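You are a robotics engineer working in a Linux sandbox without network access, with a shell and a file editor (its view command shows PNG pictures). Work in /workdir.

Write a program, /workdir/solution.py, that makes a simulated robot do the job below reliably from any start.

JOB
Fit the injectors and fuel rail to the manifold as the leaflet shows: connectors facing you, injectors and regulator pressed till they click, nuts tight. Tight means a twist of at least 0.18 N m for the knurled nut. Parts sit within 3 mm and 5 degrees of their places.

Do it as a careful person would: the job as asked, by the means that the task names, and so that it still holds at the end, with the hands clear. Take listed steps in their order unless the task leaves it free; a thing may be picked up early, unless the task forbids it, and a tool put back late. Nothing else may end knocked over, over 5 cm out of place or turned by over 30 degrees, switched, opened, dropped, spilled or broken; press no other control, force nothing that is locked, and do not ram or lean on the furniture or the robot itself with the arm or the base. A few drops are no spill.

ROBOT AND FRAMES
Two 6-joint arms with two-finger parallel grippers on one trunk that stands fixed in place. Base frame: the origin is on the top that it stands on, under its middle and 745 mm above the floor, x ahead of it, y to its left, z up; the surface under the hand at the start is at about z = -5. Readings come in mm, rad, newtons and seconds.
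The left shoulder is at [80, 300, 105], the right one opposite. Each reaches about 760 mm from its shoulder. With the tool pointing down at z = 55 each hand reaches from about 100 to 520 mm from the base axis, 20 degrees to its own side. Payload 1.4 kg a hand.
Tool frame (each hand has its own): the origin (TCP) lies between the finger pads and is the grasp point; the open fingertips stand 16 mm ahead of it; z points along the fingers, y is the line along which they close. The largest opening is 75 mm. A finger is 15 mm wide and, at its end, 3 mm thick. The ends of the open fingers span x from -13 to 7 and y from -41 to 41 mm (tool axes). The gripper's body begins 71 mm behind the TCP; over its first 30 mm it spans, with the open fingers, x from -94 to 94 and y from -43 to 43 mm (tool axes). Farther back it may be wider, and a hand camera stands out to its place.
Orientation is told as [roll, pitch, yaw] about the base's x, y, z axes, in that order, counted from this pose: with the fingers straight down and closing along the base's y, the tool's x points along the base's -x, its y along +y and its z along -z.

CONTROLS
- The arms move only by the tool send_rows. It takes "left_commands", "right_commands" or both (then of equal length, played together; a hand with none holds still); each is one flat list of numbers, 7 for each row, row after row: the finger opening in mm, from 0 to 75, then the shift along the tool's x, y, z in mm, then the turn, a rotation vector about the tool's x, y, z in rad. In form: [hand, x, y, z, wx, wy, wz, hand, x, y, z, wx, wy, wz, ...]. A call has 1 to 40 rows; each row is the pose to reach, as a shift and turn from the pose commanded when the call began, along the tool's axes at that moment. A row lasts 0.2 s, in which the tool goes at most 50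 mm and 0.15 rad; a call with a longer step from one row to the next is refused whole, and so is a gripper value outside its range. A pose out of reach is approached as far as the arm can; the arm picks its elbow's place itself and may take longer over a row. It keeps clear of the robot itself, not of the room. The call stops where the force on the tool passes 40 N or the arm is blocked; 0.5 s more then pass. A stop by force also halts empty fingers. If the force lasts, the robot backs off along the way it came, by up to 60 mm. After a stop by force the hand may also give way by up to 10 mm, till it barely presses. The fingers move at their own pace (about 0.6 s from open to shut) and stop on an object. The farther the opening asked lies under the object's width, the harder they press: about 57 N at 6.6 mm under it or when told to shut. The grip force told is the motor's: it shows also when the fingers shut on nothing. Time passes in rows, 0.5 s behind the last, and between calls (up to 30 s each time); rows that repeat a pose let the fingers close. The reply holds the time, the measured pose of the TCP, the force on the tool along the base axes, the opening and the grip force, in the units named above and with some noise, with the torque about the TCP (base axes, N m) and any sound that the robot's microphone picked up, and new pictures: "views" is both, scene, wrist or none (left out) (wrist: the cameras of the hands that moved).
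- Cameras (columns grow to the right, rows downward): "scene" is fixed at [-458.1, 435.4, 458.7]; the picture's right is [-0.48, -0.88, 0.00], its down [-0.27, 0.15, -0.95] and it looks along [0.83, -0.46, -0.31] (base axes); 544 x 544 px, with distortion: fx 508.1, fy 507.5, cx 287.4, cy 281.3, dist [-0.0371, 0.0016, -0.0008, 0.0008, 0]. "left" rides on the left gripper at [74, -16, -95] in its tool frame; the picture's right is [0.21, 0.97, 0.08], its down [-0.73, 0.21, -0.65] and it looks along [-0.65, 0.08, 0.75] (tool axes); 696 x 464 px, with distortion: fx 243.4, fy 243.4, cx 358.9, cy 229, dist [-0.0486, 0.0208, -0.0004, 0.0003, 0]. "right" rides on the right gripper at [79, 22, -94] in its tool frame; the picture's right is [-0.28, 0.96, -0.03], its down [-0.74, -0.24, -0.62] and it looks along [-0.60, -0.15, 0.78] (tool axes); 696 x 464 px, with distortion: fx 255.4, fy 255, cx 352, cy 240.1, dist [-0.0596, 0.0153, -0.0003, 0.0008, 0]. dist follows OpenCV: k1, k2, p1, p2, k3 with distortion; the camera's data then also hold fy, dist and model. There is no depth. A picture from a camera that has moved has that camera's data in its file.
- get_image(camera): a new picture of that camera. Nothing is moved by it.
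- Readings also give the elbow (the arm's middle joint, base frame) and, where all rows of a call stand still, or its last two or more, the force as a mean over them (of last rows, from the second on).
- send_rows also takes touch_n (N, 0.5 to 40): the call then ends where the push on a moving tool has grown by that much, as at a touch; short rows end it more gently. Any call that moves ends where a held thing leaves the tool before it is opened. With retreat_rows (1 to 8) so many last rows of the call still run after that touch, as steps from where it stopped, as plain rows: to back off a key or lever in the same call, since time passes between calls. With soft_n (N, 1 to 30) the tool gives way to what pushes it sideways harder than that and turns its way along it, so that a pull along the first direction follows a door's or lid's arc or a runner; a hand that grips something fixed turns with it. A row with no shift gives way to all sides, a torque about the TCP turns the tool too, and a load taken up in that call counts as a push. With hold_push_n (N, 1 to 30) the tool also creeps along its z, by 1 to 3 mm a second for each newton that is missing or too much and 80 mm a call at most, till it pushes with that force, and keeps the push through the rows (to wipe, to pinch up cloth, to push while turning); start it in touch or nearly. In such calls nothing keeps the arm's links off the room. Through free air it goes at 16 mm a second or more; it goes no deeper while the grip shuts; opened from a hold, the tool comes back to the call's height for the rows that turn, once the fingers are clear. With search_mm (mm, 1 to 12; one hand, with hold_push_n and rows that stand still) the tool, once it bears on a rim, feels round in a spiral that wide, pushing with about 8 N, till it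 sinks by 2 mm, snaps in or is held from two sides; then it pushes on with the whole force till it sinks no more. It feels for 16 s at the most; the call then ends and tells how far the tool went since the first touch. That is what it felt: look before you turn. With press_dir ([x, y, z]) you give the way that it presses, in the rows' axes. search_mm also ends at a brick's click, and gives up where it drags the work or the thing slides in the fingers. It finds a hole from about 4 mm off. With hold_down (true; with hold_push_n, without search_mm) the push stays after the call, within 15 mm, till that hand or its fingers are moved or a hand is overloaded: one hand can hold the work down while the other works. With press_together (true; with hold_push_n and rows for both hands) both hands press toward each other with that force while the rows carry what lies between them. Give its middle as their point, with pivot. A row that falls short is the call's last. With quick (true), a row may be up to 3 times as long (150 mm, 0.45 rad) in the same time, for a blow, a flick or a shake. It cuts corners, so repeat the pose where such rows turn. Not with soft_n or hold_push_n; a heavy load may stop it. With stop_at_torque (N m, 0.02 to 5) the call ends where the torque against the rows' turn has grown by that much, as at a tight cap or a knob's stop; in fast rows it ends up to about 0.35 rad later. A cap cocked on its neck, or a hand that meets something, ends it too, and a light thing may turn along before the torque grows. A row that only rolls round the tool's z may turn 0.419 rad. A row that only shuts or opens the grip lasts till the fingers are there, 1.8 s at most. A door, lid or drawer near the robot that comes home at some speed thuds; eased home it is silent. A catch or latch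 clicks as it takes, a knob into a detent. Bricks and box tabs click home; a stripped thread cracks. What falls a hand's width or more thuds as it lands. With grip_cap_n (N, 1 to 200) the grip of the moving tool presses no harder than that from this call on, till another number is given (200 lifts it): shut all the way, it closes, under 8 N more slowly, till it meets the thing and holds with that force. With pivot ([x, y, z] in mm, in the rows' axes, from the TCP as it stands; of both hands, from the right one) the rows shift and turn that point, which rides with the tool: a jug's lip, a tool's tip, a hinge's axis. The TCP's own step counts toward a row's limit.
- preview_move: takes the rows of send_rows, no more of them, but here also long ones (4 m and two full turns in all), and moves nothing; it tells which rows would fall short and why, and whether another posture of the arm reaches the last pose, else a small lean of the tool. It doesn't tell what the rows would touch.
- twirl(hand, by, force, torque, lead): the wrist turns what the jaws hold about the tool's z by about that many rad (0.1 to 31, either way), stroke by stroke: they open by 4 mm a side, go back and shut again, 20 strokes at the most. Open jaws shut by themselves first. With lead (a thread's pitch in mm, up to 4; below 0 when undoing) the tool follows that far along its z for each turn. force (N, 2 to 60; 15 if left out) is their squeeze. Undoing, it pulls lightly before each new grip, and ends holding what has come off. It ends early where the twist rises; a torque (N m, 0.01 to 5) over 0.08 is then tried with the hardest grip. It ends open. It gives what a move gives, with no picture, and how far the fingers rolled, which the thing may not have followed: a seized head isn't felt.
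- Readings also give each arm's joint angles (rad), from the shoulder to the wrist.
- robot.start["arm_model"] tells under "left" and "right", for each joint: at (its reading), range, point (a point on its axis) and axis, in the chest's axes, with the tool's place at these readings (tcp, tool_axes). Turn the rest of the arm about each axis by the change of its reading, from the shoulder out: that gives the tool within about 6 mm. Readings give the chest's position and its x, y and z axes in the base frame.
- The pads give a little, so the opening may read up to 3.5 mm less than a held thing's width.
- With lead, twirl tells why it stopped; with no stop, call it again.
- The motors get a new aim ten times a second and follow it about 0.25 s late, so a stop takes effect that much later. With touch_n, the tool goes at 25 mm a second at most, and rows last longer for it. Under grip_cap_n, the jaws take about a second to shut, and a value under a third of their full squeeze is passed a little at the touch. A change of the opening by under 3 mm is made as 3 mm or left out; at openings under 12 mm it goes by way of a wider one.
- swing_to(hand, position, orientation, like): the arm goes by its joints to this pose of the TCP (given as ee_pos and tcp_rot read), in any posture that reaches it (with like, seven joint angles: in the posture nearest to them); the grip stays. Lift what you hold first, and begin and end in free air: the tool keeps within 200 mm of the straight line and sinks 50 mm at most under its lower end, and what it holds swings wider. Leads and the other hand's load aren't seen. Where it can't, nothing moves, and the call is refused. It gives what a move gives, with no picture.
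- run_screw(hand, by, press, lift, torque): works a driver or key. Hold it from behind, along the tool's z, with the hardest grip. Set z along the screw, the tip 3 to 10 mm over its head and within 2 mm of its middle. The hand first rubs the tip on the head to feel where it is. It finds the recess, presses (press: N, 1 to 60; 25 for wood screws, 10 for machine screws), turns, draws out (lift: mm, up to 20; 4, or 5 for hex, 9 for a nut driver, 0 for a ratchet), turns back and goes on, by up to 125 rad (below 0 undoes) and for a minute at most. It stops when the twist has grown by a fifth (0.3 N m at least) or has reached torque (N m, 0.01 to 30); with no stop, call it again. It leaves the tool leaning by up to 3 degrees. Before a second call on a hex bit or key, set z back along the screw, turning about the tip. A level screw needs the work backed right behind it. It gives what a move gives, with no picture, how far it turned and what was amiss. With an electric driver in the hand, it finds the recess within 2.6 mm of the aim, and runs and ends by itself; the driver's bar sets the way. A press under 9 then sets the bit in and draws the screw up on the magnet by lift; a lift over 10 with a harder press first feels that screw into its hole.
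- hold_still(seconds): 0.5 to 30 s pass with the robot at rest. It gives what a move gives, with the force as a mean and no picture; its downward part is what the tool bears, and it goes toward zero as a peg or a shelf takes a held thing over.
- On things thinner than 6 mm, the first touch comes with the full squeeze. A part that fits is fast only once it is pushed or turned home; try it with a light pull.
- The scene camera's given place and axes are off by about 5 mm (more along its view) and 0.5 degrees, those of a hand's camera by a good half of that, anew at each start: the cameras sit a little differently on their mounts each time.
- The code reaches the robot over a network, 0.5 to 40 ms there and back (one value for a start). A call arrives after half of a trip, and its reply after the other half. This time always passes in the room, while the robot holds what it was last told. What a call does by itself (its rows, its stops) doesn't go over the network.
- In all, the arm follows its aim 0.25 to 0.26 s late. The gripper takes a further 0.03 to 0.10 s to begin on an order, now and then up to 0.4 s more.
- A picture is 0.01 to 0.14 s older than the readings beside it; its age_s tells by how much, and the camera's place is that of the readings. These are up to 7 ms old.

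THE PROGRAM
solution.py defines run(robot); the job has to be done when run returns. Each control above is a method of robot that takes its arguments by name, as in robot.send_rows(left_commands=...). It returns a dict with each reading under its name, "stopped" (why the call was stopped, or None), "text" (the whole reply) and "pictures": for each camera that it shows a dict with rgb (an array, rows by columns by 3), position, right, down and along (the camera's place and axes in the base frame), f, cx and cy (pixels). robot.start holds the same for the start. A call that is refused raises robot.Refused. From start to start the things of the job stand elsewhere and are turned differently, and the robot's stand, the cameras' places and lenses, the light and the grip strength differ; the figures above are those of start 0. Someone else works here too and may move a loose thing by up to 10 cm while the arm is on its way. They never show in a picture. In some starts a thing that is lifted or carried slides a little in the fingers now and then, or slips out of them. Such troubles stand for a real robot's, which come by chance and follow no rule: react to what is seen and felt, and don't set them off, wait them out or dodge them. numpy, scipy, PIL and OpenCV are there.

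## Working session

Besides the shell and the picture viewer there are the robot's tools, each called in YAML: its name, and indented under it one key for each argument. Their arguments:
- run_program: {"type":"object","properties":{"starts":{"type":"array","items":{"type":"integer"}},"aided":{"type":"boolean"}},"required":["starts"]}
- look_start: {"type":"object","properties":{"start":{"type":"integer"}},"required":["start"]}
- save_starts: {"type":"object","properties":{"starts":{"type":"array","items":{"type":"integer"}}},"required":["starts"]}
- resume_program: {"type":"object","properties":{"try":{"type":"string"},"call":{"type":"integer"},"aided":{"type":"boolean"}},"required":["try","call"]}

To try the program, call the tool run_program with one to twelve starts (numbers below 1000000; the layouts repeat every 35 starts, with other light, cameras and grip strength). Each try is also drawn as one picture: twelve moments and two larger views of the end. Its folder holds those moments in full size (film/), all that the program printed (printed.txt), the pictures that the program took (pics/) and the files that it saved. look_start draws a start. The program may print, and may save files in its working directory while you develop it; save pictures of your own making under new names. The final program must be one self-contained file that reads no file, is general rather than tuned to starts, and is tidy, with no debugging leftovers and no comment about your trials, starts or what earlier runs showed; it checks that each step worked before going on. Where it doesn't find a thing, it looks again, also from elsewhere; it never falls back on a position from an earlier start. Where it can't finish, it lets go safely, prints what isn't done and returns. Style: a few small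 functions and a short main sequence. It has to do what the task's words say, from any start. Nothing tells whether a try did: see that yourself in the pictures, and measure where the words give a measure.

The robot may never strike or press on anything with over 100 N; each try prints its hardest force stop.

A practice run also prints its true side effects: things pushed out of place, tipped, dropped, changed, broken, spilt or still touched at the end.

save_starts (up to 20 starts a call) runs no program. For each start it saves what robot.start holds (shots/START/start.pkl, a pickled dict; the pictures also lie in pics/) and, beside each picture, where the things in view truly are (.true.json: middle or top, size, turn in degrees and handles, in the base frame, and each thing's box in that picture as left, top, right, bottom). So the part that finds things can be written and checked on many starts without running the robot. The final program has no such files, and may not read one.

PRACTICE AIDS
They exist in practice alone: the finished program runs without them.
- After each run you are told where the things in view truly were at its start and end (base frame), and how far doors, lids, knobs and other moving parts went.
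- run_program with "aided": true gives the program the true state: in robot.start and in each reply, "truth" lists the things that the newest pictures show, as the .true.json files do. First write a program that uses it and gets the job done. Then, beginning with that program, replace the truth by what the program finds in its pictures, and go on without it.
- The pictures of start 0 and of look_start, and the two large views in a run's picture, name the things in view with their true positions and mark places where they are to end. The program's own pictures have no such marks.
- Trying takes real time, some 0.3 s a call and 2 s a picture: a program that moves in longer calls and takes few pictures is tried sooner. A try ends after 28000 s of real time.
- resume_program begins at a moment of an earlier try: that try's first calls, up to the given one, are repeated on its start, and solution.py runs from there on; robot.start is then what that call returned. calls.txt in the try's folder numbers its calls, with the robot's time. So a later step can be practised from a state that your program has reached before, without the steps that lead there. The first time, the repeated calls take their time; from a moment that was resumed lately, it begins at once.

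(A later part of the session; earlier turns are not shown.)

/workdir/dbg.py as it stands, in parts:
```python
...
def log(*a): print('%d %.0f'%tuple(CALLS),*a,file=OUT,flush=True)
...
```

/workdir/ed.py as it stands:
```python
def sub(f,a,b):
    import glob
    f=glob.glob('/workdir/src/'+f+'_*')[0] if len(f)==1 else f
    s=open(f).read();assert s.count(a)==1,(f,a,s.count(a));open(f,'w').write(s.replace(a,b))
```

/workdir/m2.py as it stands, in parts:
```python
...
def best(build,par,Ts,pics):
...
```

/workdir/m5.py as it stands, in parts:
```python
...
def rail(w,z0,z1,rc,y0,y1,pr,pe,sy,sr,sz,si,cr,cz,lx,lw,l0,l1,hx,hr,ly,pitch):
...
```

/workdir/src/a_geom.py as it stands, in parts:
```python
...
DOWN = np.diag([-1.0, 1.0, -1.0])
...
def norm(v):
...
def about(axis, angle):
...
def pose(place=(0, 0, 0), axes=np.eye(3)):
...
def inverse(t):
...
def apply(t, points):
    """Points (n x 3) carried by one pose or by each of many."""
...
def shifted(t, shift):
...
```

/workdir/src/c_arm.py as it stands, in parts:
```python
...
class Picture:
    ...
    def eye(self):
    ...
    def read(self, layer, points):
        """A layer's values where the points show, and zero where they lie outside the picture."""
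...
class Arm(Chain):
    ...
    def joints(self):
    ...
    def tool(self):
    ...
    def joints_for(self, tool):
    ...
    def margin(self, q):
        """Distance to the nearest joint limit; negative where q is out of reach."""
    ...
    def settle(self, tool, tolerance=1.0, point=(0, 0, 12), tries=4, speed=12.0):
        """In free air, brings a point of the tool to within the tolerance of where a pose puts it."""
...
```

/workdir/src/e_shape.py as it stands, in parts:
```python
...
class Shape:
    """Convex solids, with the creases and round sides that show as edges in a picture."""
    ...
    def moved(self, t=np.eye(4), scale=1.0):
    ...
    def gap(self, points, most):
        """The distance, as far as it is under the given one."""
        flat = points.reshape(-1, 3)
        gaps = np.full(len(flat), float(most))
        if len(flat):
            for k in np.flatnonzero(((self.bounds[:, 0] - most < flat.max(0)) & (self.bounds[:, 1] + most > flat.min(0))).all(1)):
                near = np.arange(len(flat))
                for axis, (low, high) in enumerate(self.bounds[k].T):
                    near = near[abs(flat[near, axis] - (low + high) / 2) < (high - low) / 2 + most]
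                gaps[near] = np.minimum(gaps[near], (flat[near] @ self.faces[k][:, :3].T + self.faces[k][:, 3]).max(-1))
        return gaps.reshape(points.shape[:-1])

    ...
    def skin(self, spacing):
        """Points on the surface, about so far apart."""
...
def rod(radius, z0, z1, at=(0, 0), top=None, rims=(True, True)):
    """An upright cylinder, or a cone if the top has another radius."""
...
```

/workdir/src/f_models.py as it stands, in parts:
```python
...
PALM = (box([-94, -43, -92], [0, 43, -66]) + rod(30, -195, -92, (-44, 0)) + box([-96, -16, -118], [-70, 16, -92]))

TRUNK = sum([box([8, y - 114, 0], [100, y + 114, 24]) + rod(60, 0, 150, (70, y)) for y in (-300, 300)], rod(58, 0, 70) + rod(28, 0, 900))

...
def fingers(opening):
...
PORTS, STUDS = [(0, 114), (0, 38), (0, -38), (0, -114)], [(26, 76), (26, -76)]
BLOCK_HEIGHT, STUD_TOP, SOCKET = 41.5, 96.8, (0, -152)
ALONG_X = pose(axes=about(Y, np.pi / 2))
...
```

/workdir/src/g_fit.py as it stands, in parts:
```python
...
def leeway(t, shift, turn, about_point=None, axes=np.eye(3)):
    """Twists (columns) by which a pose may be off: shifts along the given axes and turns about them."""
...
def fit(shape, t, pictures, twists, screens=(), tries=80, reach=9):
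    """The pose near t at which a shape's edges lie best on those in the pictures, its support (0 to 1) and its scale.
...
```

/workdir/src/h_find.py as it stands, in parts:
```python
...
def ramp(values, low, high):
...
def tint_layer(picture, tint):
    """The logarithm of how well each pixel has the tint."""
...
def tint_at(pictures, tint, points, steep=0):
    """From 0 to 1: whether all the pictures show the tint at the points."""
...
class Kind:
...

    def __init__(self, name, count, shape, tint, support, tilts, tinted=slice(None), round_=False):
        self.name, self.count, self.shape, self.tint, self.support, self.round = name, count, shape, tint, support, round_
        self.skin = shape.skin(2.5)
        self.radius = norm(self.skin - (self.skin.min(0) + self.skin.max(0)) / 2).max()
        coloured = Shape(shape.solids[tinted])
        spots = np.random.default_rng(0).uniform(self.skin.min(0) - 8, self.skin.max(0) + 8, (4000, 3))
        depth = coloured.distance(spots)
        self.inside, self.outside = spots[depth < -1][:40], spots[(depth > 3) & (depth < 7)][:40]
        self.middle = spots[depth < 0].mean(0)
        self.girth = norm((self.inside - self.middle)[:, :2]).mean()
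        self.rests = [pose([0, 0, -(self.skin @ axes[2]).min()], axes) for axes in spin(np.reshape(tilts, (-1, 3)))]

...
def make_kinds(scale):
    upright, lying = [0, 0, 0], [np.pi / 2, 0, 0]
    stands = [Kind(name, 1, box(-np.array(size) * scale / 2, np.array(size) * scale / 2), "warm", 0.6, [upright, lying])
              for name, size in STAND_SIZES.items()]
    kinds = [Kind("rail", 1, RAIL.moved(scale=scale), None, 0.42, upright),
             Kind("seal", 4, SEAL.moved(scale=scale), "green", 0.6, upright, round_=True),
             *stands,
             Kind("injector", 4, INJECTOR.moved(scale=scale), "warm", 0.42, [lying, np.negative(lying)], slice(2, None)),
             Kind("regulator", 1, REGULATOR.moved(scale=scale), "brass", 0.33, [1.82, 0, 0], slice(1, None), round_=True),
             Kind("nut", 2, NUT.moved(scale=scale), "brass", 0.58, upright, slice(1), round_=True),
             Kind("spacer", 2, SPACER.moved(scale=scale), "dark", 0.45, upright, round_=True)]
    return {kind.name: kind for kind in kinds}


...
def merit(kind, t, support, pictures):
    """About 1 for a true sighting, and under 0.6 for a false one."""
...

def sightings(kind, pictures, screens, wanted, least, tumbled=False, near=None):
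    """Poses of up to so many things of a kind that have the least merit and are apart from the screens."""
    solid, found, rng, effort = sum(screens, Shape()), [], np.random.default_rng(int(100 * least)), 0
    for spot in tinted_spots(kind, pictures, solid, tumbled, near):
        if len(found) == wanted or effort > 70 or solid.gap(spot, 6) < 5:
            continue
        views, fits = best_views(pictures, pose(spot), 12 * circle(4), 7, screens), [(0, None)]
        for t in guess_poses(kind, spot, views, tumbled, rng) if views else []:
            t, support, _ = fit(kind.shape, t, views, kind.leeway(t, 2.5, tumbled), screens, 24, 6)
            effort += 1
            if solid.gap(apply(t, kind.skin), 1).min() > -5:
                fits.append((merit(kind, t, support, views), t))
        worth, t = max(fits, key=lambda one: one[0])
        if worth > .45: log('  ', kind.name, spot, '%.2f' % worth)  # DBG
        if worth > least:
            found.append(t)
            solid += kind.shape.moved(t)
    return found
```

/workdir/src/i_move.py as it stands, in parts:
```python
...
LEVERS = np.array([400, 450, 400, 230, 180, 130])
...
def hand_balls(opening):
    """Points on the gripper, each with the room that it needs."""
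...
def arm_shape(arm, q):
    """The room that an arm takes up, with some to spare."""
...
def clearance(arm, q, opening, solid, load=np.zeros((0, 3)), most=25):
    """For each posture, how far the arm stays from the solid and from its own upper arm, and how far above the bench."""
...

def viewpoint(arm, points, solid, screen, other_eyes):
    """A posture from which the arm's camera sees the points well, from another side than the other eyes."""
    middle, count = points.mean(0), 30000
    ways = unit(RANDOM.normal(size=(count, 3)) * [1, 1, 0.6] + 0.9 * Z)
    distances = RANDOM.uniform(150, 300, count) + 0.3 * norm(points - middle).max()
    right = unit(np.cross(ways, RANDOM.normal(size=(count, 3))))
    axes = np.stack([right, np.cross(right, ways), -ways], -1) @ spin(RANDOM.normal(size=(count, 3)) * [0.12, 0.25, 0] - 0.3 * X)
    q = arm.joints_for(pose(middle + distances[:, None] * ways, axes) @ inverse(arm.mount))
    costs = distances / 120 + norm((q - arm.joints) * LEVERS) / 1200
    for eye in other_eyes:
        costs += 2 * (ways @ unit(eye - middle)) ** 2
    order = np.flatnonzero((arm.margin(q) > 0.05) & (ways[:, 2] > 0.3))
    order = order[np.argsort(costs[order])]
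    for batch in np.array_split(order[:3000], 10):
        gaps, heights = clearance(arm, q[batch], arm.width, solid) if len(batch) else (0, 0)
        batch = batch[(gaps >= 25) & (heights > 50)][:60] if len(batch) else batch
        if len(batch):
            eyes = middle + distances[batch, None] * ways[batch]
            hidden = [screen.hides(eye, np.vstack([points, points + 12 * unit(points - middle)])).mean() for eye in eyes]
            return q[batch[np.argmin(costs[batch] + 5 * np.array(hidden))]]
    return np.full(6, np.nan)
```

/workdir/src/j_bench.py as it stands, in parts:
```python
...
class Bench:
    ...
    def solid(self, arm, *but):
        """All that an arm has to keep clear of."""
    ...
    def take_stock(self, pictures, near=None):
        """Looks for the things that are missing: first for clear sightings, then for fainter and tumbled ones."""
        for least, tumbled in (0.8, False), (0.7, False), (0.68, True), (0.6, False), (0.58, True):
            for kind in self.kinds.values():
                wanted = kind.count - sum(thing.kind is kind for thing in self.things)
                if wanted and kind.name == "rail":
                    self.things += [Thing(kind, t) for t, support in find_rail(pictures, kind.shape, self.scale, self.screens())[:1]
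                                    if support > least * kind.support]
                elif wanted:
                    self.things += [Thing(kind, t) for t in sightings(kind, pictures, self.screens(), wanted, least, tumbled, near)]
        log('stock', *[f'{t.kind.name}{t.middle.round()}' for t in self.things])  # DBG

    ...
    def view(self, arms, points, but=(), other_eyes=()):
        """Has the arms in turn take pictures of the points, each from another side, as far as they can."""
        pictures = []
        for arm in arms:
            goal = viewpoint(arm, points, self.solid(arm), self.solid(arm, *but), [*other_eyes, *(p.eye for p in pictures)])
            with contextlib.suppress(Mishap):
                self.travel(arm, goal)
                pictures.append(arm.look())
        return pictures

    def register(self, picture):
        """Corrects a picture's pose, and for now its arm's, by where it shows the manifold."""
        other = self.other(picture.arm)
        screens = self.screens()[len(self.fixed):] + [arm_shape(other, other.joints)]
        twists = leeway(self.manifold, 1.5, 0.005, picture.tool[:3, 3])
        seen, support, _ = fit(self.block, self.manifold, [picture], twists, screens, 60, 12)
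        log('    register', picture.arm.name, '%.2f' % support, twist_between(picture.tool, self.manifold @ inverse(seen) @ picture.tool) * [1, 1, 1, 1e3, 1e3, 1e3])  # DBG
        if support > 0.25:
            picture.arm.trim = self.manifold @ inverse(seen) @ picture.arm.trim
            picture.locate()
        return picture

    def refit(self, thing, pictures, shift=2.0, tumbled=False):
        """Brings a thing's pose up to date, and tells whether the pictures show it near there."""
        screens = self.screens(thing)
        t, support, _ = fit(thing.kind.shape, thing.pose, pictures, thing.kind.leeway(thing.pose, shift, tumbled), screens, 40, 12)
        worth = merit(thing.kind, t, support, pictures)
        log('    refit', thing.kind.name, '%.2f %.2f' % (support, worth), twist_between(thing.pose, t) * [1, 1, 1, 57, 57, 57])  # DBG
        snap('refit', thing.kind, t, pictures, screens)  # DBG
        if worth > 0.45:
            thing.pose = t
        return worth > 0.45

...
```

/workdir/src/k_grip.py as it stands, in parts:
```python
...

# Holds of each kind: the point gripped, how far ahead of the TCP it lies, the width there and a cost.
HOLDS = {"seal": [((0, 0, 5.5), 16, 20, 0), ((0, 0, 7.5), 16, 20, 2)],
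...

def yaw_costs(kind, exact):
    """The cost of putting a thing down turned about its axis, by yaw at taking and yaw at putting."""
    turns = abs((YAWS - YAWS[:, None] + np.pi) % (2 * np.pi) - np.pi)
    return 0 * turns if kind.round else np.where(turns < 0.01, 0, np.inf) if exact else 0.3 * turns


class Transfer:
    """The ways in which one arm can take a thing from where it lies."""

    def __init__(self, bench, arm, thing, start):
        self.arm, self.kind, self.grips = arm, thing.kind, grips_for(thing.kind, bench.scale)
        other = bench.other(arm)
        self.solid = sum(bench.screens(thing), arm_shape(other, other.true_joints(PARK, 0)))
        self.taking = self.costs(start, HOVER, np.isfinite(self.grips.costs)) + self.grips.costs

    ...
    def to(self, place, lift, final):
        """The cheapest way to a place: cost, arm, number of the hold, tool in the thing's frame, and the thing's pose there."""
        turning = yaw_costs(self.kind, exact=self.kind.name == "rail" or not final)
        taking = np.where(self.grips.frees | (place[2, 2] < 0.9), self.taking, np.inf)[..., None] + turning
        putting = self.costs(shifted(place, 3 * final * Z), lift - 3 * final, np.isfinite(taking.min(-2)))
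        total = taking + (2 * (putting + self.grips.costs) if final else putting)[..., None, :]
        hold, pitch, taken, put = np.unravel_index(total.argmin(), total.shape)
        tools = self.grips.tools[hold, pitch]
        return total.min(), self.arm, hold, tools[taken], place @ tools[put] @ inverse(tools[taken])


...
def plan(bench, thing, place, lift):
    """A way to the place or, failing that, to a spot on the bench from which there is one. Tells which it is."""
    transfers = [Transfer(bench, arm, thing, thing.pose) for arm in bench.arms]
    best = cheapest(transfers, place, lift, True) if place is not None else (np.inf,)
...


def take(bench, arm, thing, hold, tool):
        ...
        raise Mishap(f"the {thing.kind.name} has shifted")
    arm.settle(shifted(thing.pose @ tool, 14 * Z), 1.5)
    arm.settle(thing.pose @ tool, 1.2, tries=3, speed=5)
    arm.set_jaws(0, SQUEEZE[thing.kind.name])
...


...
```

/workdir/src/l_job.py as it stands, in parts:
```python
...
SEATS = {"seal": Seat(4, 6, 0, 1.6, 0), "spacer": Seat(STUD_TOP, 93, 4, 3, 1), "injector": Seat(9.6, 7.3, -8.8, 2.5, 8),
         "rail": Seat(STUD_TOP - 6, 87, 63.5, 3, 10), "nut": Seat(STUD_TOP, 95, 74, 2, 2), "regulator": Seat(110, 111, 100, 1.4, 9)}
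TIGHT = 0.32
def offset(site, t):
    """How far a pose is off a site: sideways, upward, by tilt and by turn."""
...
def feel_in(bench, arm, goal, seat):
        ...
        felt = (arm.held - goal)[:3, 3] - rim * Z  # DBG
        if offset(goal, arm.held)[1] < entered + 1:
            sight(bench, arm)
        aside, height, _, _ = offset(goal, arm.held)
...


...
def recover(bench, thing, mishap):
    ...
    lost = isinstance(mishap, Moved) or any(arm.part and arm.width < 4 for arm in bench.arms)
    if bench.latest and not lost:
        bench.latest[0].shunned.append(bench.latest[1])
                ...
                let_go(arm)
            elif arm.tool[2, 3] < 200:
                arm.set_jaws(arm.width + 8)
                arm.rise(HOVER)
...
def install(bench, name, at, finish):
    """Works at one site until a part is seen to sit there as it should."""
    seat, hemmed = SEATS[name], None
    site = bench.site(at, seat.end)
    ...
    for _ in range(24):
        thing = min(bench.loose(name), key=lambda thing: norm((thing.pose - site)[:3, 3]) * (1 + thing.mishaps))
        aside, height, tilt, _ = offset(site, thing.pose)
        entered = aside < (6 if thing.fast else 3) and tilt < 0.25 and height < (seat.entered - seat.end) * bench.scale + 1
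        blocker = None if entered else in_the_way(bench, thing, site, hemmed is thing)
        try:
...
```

```bash
cd /workdir && cp -r src /tmp/src_bak2 && cat > /tmp/e.py <<'E'
from ed import sub
sub('f','rod(60, 0, 150, (70, y))','rod(44, 0, 140, (62, y))')
sub('e','''                gaps[near] = np.minimum(gaps[near], (flat[near] @ self.faces[k][:, :3].T + self.faces[k][:, 3]).max(-1))
''','''                for some in np.array_split(near, 1 + len(near) // 50000):
                    gaps[some] = np.minimum(gaps[some], (flat[some] @ self.faces[k][:, :3].T + self.faces[k][:, 3]).max(-1))
''')
sub('h','''tilts, tinted=slice(None), round_=False):
        self.name, self.count, self.shape, self.tint, self.support, self.round = name, count, shape, tint, support, round_
        self.skin = shape.skin(2.5)
''','''tilts, tinted=slice(None), round_=False, lookalikes=()):
        self.name, self.count, self.shape, self.tint, self.support, self.round = name, count, shape, tint, support, round_
        self.skin, self.lookalikes = shape.skin(2.5), lookalikes
''')
sub('h','''        self.middle = spots[depth < 0].mean(0)
''','''        self.middle, self.outmost = spots[depth < 0].mean(0), spots[np.argsort(norm(spots[:, :2]) * (depth < -1.5))[-12:]]
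''')
sub('h','''[lying, np.negative(lying)], slice(2, None)),''','''[lying, np.negative(lying)], slice(2, None),
                  lookalikes=pose(axes=about(Z, np.radians(np.arange(20, 360, 20))))),''')
sub('h','''"brass", 0.58, upright, slice(1), round_=True),''','''"brass", 0.58, upright, slice(1), round_=True,
                  lookalikes=[pose(15 * scale * Z, DOWN)]),''')
sub('h','''def sightings(''','''def right_way_round(kind, t, support, pictures, screens, tumbled):
    """Of a fitted pose and those that look much like it, the best. Returns its merit and the pose."""
    fits = [(t, 1.06 * support)] + [fit(kind.shape, t @ other, pictures, kind.leeway(t @ other, 2, tumbled), screens, 24, 8)[:2]
                                    for other in kind.lookalikes]
    if len(fits) > 1:
        poses, supports = map(np.array, zip(*fits))
        sunk = apply(poses, kind.skin)[..., 2].min(1) < -4.5
        t, support = fits[np.argmax(supports * (0.6 + 0.4 * tint_at(pictures, kind.tint, apply(poses, kind.outmost)).mean(1) - 0.2 * sunk))]
    return merit(kind, t, support, pictures), t


def sightings(''')
sub('h','''7, screens), [(0, None)]''','''7, screens), [(0, None, 0)]''')
sub('h','''                fits.append((merit(kind, t, support, views), t))
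        worth, t = max(fits, key=lambda one: one[0])
''','''                fits.append((merit(kind, t, support, views), t, support))
        worth, t, support = max(fits, key=lambda one: one[0])
        if worth > 0.8 * least:
            worth, t = right_way_round(kind, t, support, views, screens, tumbled)
''')
sub('j','''        worth = merit(thing.kind, t, support, pictures)
''','''        worth, t = right_way_round(thing.kind, t, support, pictures, screens, tumbled)
''')
sub('j','''        log('stock',''','''        tint_layer.cache_clear()
        log('stock',''')
sub('j','''            goal = viewpoint(arm, points, self.solid(arm), self.solid(arm, *but), [*other_eyes, *(p.eye for p in pictures)])
''','''            goal = viewpoint(arm, points, apply(self.manifold, self.scale * np.c_[PORTS + STUDS, [0] * 6]), self.solid(arm),
                             self.solid(arm, *but), [*other_eyes, *(p.eye for p in pictures)])
''')
sub('i','''def viewpoint(arm, points, solid, screen, other_eyes):
    """A posture from which the arm's camera sees the points well, from another side than the other eyes."""''','''def viewpoint(arm, points, landmarks, solid, screen, other_eyes):
    """A posture from which the arm's camera sees the points well, and the landmarks too, from another side than other eyes."""''')
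sub('i','''    q = arm.joints_for(pose(middle + distances[:, None] * ways, axes) @ inverse(arm.mount))
    costs = distances / 120 + norm((q - arm.joints) * LEVERS) / 1200
''','''    cameras = pose(middle + distances[:, None] * ways, axes)
    q, seen = arm.joints_for(cameras @ inverse(arm.mount)), apply(inverse(cameras), np.vstack([middle, landmarks]))
    outside = ramp((abs(seen[..., :2] / np.maximum(seen[..., 2:], 1) + [0, 0.15]) / [1.3, 0.7]).max(-1), 0.65, 1)
    costs = distances / 120 + norm((q - arm.joints) * LEVERS) / 1200 + 2 * outside[:, 0] + 2 * outside[:, 1:].mean(1) ** 2
''')
sub('j','''        screens = self.screens()[len(self.fixed):] + [arm_shape(other, other.joints)]
''','''        rails = [thing for thing in self.things if thing.fitted and thing.kind.name == "rail"]
        shape = sum((rail.kind.shape.moved(pose(RAIL_HEIGHT * self.scale * Z)) for rail in rails), self.block)
        screens = self.screens(*rails)[len(self.fixed):] + [arm_shape(other, other.joints)]
''')
sub('j','fit(self.block, self.manifold, [picture]','fit(shape, self.manifold, [picture]')
sub('f','BLOCK_HEIGHT, STUD_TOP, SOCKET = 41.5, 96.8, (0, -152)','BLOCK_HEIGHT, STUD_TOP, RAIL_HEIGHT, SOCKET = 41.5, 96.8, 63.8, (0, -152)')
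sub('l','87, 63.5, 3, 10)','87, RAIL_HEIGHT, 3, 10)')
s=open('src/k_grip.py').read()
a=s.index('# Holds of each kind');b=s.index('def yaw_costs')
s=s[:a]+'''# The point gripped, how far ahead of the TCP it lies, the width there, how much wider the fingers open, and a cost.
Hold = collections.namedtuple("Hold", "point depth width spare cost axes", defaults=[np.eye(3)])
MAKESHIFT = 3
HOLDS = {"seal": [Hold(5.5 * Z, 16, 20, 12, 0), Hold(5.5 * Z, 16, 20, 6, 1), Hold(7.5 * Z, 16, 20, 8, 2), Hold(5 * Z, 13, 20, 6, MAKESHIFT)],
         "spacer": [Hold(54 * Z, 8, 18.8, 12, 0)] + [Hold(z * Z, 13, 18.8, 6, MAKESHIFT) for z in (10, 33, 57)],
         "injector": [Hold(78 * Z, 11, 12, 12, 0), Hold(28 * Z, 11, 19, 12, 0.7),
                      Hold((-17.5, 0, 52.4), 11, 12, 9, MAKESHIFT, about(Y, -np.pi / 2))]
         + [Hold(z * Z, 13.5, width, 6, MAKESHIFT + abs(z - 45) / 50) for z, width in ((10, 9.6), (26, 19), (39, 20), (76, 12))],
         "nut": [Hold(6 * Z, 16, 25.6, 12, 0), Hold(9.5 * Z, 13, 25.6, 6, 2)],
         "regulator": [Hold(37.5 * Z, 9, 31.4, 12, 0), Hold(41 * Z, 10, 31.4, 12, 0.3), Hold(27 * Z, 6, 40, 12, 1.5),
                       Hold(37.5 * Z, 13, 31.4, 6, MAKESHIFT)],
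         "rail": [Hold((0, y, 23), 8, 17.6, 12, abs(y + 10) / 30) for y in (-10, 15, -35)]
         + [Hold((0, y, 23), 13, 17.6, 6, MAKESHIFT + abs(y + 10) / 30) for y in (-10, 25, -45)]}
SQUEEZE = {"seal": 7, "spacer": 35, "injector": 45, "nut": 25, "regulator": 45, "rail": 200}
PITCHES, YAWS, HOVER = np.radians(np.arange(-135, 136, 7.5)), np.radians(np.arange(0, 360, 7.5)), 40


class Grips:
    """All the tool poses, in a thing's own frame, in which the fingers may close on it: by hold, pitch and yaw."""

    def __init__(self, kind, scale):
        points, depths, widths, spares, costs, axes = map(np.array, zip(*HOLDS[kind.name]))
        turns = pose(axes=about(Z, YAWS) @ about(Y, PITCHES[:, None]) @ DOWN)
        self.tools = pose(scale * points, axes)[:, None, None] @ turns @ pose(-depths[:, None] * Z - 0.5 * X)[:, None, None]
        self.widths, self.openings, self.proper = scale * widths, scale * widths + spares, costs[:, None, None] < MAKESHIFT

        def gaps(openings, rises):
            return np.array([[kind.shape.gap(apply(shifted(row, np.outer(rises, Z)[:, None]), hand_balls(round(opening))[:, :3]), 2).min((0, 2))
                              for row in tools] for tools, opening in zip(self.tools, openings)])
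        flat = kind.name in ("seal", "nut", "rail")
        self.costs = np.where(gaps(self.widths + 1.5, [0]) > 0, costs[:, None, None] + (3 if flat else 0.4) * PITCHES[:, None] ** 2, np.inf)
        self.frees = gaps(self.widths + 12, [10, 20, 35]) > 1


grips_for = functools.lru_cache(maxsize=None)(Grips)


def tool_costs(arm, tools, width, opening, solid, lift, wanted=True):
    """How awkward it is to come down to each tool pose from so far above; infinite where it can't be done."""
    result = np.full(tools.shape[:-2], np.inf)
    wanted = wanted & (apply(tools, np.vstack((fingers(round(opening)) + PALM).solids))[..., 2].min(-1) > -0.5)
    q = arm.joints_for(shifted(tools[wanted], np.outer([0, 0.2, 0.55, 1], lift * Z)[:, None]))
    margins = arm.margin(q).min(0)
    costs = np.where(margins > 0.025, 4 * np.maximum(0.2 - margins, 0) + 2.5 * np.maximum(0.85 - q[0, :, 2], 0)
                     + 2 * np.maximum(q[0, :, 2] + q[0, :, 3] / 2 - 2.8, 0)
                     + sum(np.exp(-(norm((q[0] - bad) * LEVERS) / 120) ** 2) for bad in arm.shunned), np.inf)
    for level, opening in [(q[0], width + 2), *((level, opening) for level in q)]:
        left = np.flatnonzero(np.isfinite(costs))
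        for batch in (left[first:first + 200] for first in range(0, len(left), 200)):
            gaps, heights = clearance(arm, level[batch], opening, solid, most=6)
            costs[batch] += np.where((gaps > 0.6) & (heights > -0.6), 0.04 * np.maximum(6 - gaps, 0) ** 2, np.inf)
    result[wanted] = costs
    return result


'''+s[b:]
open('src/k_grip.py','w').write(s)
sub('k','def __init__(self, bench, arm, thing, start):','def __init__(self, bench, arm, thing, start, anyhow=False):')
sub('k','self.costs(start, HOVER, np.isfinite(self.grips.costs)) +','self.costs(start, HOVER, np.isfinite(self.grips.costs) & (self.grips.proper | anyhow)) +')
sub('k','''np.where(self.grips.frees | (place[2, 2] < 0.9), self.taking, np.inf)''','''np.where((self.grips.frees | (place[2, 2] < 0.9)) & (self.grips.proper | (not final)), self.taking, np.inf)''')
sub('k','transfers = [Transfer(bench, arm, thing, thing.pose) for arm in bench.arms]','transfers = [Transfer(bench, arm, thing, thing.pose, anyhow=True) for arm in bench.arms]')
sub('k','''    arm.settle(shifted(thing.pose @ tool, 14 * Z), 1.5)
''','''    arm.settle(shifted(thing.pose @ tool, 32 * Z), 2, tries=2)
    arm.settle(shifted(thing.pose @ tool, 14 * Z), 1.5)
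''')
sub('l','''        if offset(goal, arm.held)[1] < entered + 1:
''','''        if seat.push and offset(goal, arm.held)[1] < entered + 1:
''')
sub('l','''            elif arm.tool[2, 3] < 200:
''','''            elif min(clearance(arm, arm.joints[None], arm.width, sum(bench.screens(), Shape()))) < 10:
''')
sub('l','''    if bench.latest and not lost:''','''    if bench.latest and not lost and not isinstance(mishap, Hemmed):''')
sub('l','''    seat, hemmed = SEATS[name], None''','''    seat, hemmed, entered = SEATS[name], None, False''')
sub('l','''norm((thing.pose - site)[:3, 3]) * (1 + thing.mishaps))''','''(way := norm((thing.pose - site)[:3, 3])) + 200 * thing.mishaps * (way > 20))''')
sub('l','''        entered = aside < (6 if thing.fast else 3) and tilt < 0.25 and height < (seat.entered - seat.end) * bench.scale + 1
''','''        entered = (aside < (9 if thing.fast else 4 if seat.push else 3) and tilt < (0.2 if entered else 0.42)
                   and height < (seat.entered - seat.end) * bench.scale + 1)
''')
E
PYTHONPATH=. python3 /tmp/e.py && python3 a5.py
```

```text
== 032_start5/s/0320
320 0 plan injector [572.73 367.59  10.24] relay 2.83 left hold 1 pitch -120 [ 337.96 -144.49   10.59]
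   9.0 s 754 MB
320 0 plan injector [201.21 259.35  11.09] relay 2.61 left hold 1 pitch 90 [177.92 225.15  10.59]
   3.5 s 754 MB
320 0 plan injector [292.67 366.93  10.75] direct 1.25 left hold 0 pitch 45 [412.24 204.73  35.59]
   0.6 s 754 MB
320 0 plan injector [390.16 358.89  11.01] relay 6.80 left hold 4 pitch -112 [ 348.72 -188.49   10.59]
   2.3 s 754 MB
== 032_start0/s/0372
372 0 plan injector [287.46 147.59  11.36] direct 1.80 left hold 0 pitch 60 [385.56  54.21  35.08]
   6.0 s 754 MB
372 0 plan injector [358.17 116.44  11.12] relay 8.39 left hold 6 pitch 82 [220.79 -82.59  10.37]
   3.4 s 754 MB
372 0 plan injector [214.51 122.27  10.16] direct 1.62 left hold 0 pitch 53 [385.56  54.21  35.08]
   0.8 s 754 MB
372 0 plan injector [453.82 167.95  10.51] direct 2.61 left hold 0 pitch 75 [385.56  54.21  35.08]
   0.4 s 754 MB
== 032_start1/s/0505
505 0 plan injector [141.39 305.81  11.27] direct 1.13 right hold 0 pitch 38 [ 391.28 -147.38   34.34]
   5.4 s 754 MB
== 032_start2/s/0352
352 0 plan injector [446.43 111.11   9.42] direct 1.34 left hold 0 pitch 45 [372.26 -68.53  34.41]
   5.8 s 754 MB
352 0 plan injector [182.86 -21.19   9.79] direct 1.46 right hold 0 pitch 53 [372.26 -68.53  34.41]
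   0.8 s 754 MB
352 0 plan injector [468.56  10.99  13.67] relay 2.19 right hold 0 pitch -120 [245.78  22.22  10.26]
   3.6 s 754 MB
352 0 plan injector [390.85 -11.41  17.5 ] relay 4.95 right hold 2 pitch -143 [216.61  70.5   10.26]
   3.1 s 754 MB
== 032_start13/s/0237
237 0 plan seal [280.27 366.24   5.26] relay 0.00 left hold 0 pitch 0 [155.72 -31.11   0.  ]
   19.7 s 769 MB
no hand can take the seal [ 371.67 -162.04   46.99] [-0.3   0.11  0.95] [] [-6, 166, 200, 200] local [  0.34 -38.46   1.64]
   1.0 s 769 MB
```

```bash
cd /workdir && wc -l src/*.py && cat build.py && cat pf.py
```

```text
   81 src/a_geom.py
   63 src/b_kin.py
  260 src/c_arm.py
  105 src/d_cal.py
  119 src/e_shape.py
   43 src/f_models.py
   83 src/g_fit.py
  272 src/h_find.py
  104 src/i_move.py
  140 src/j_bench.py
  199 src/k_grip.py
  279 src/l_job.py
 1748 total
# build.py [probe.py [state.pkl]] -> solution.py ; no args: final (DBG lines stripped)
import os,sys,glob,base64,zlib
s=''.join(open(f).read() for f in sorted(glob.glob('/workdir/src/*.py')))
if len(sys.argv)==1: s=''.join(l for l in s.splitlines(True) if not l.rstrip().endswith('# DBG'))
else:
    s+=open('/workdir/dbg.py').read()
    s+='STATE=%s\n'%('pickle.loads(zlib.decompress(base64.b64decode(%r)))'%base64.b64encode(zlib.compress(open(sys.argv[2],'rb').read())) if len(sys.argv)>2 else None)
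    s+='STATES=[%s]\n'%','.join('pickle.loads(zlib.decompress(base64.b64decode(%r)))'%base64.b64encode(zlib.compress(open(f,'rb').read())) for f in glob.glob('/workdir/st/*.pkl')*(len(sys.argv)==2 and 'FRESH' not in os.environ))
    s+=open(sys.argv[1]).read()
open('/workdir/solution.py','w').write(s);compile(s,'solution.py','exec');print(len(s.splitlines()),'lines')
def judge(robot,b):
    T={}
    for c in ([-60,60],[-60,-60],[80,0]):
        for a in b.arms:
            b.park(b.other(a));b.view([a],apply(b.site(c,50),60*circle(8)))
            for t in robot.truth: T[(t['name'],*np.round(np.array(t['centre'])/1).tolist())]=t
    for a in b.arms: b.park(a)
    robot.get_image(camera='scene')
    for t in robot.truth: T[(t['name'],*np.round(np.array(t['centre'])/1).tolist())]=t
    pickle.dump((b.scale,list(T.values())),open('truth.pkl','wb'))
def run(robot):
    robot=Spy(robot);b=None
    try:
        b=begin(robot)
        for n,sites,f in STEPS:
            for at in sites:
                if not any(t.fitted and t.kind.name==n and offset(b.site(at,0),t.pose)[0]<9 for t in b.things): install(b,n,at,f)
        log('ALLDONE')
    except Exception: log('FAILED',traceback.format_exc()[-500:])
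    if b: judge(robot,b)
```

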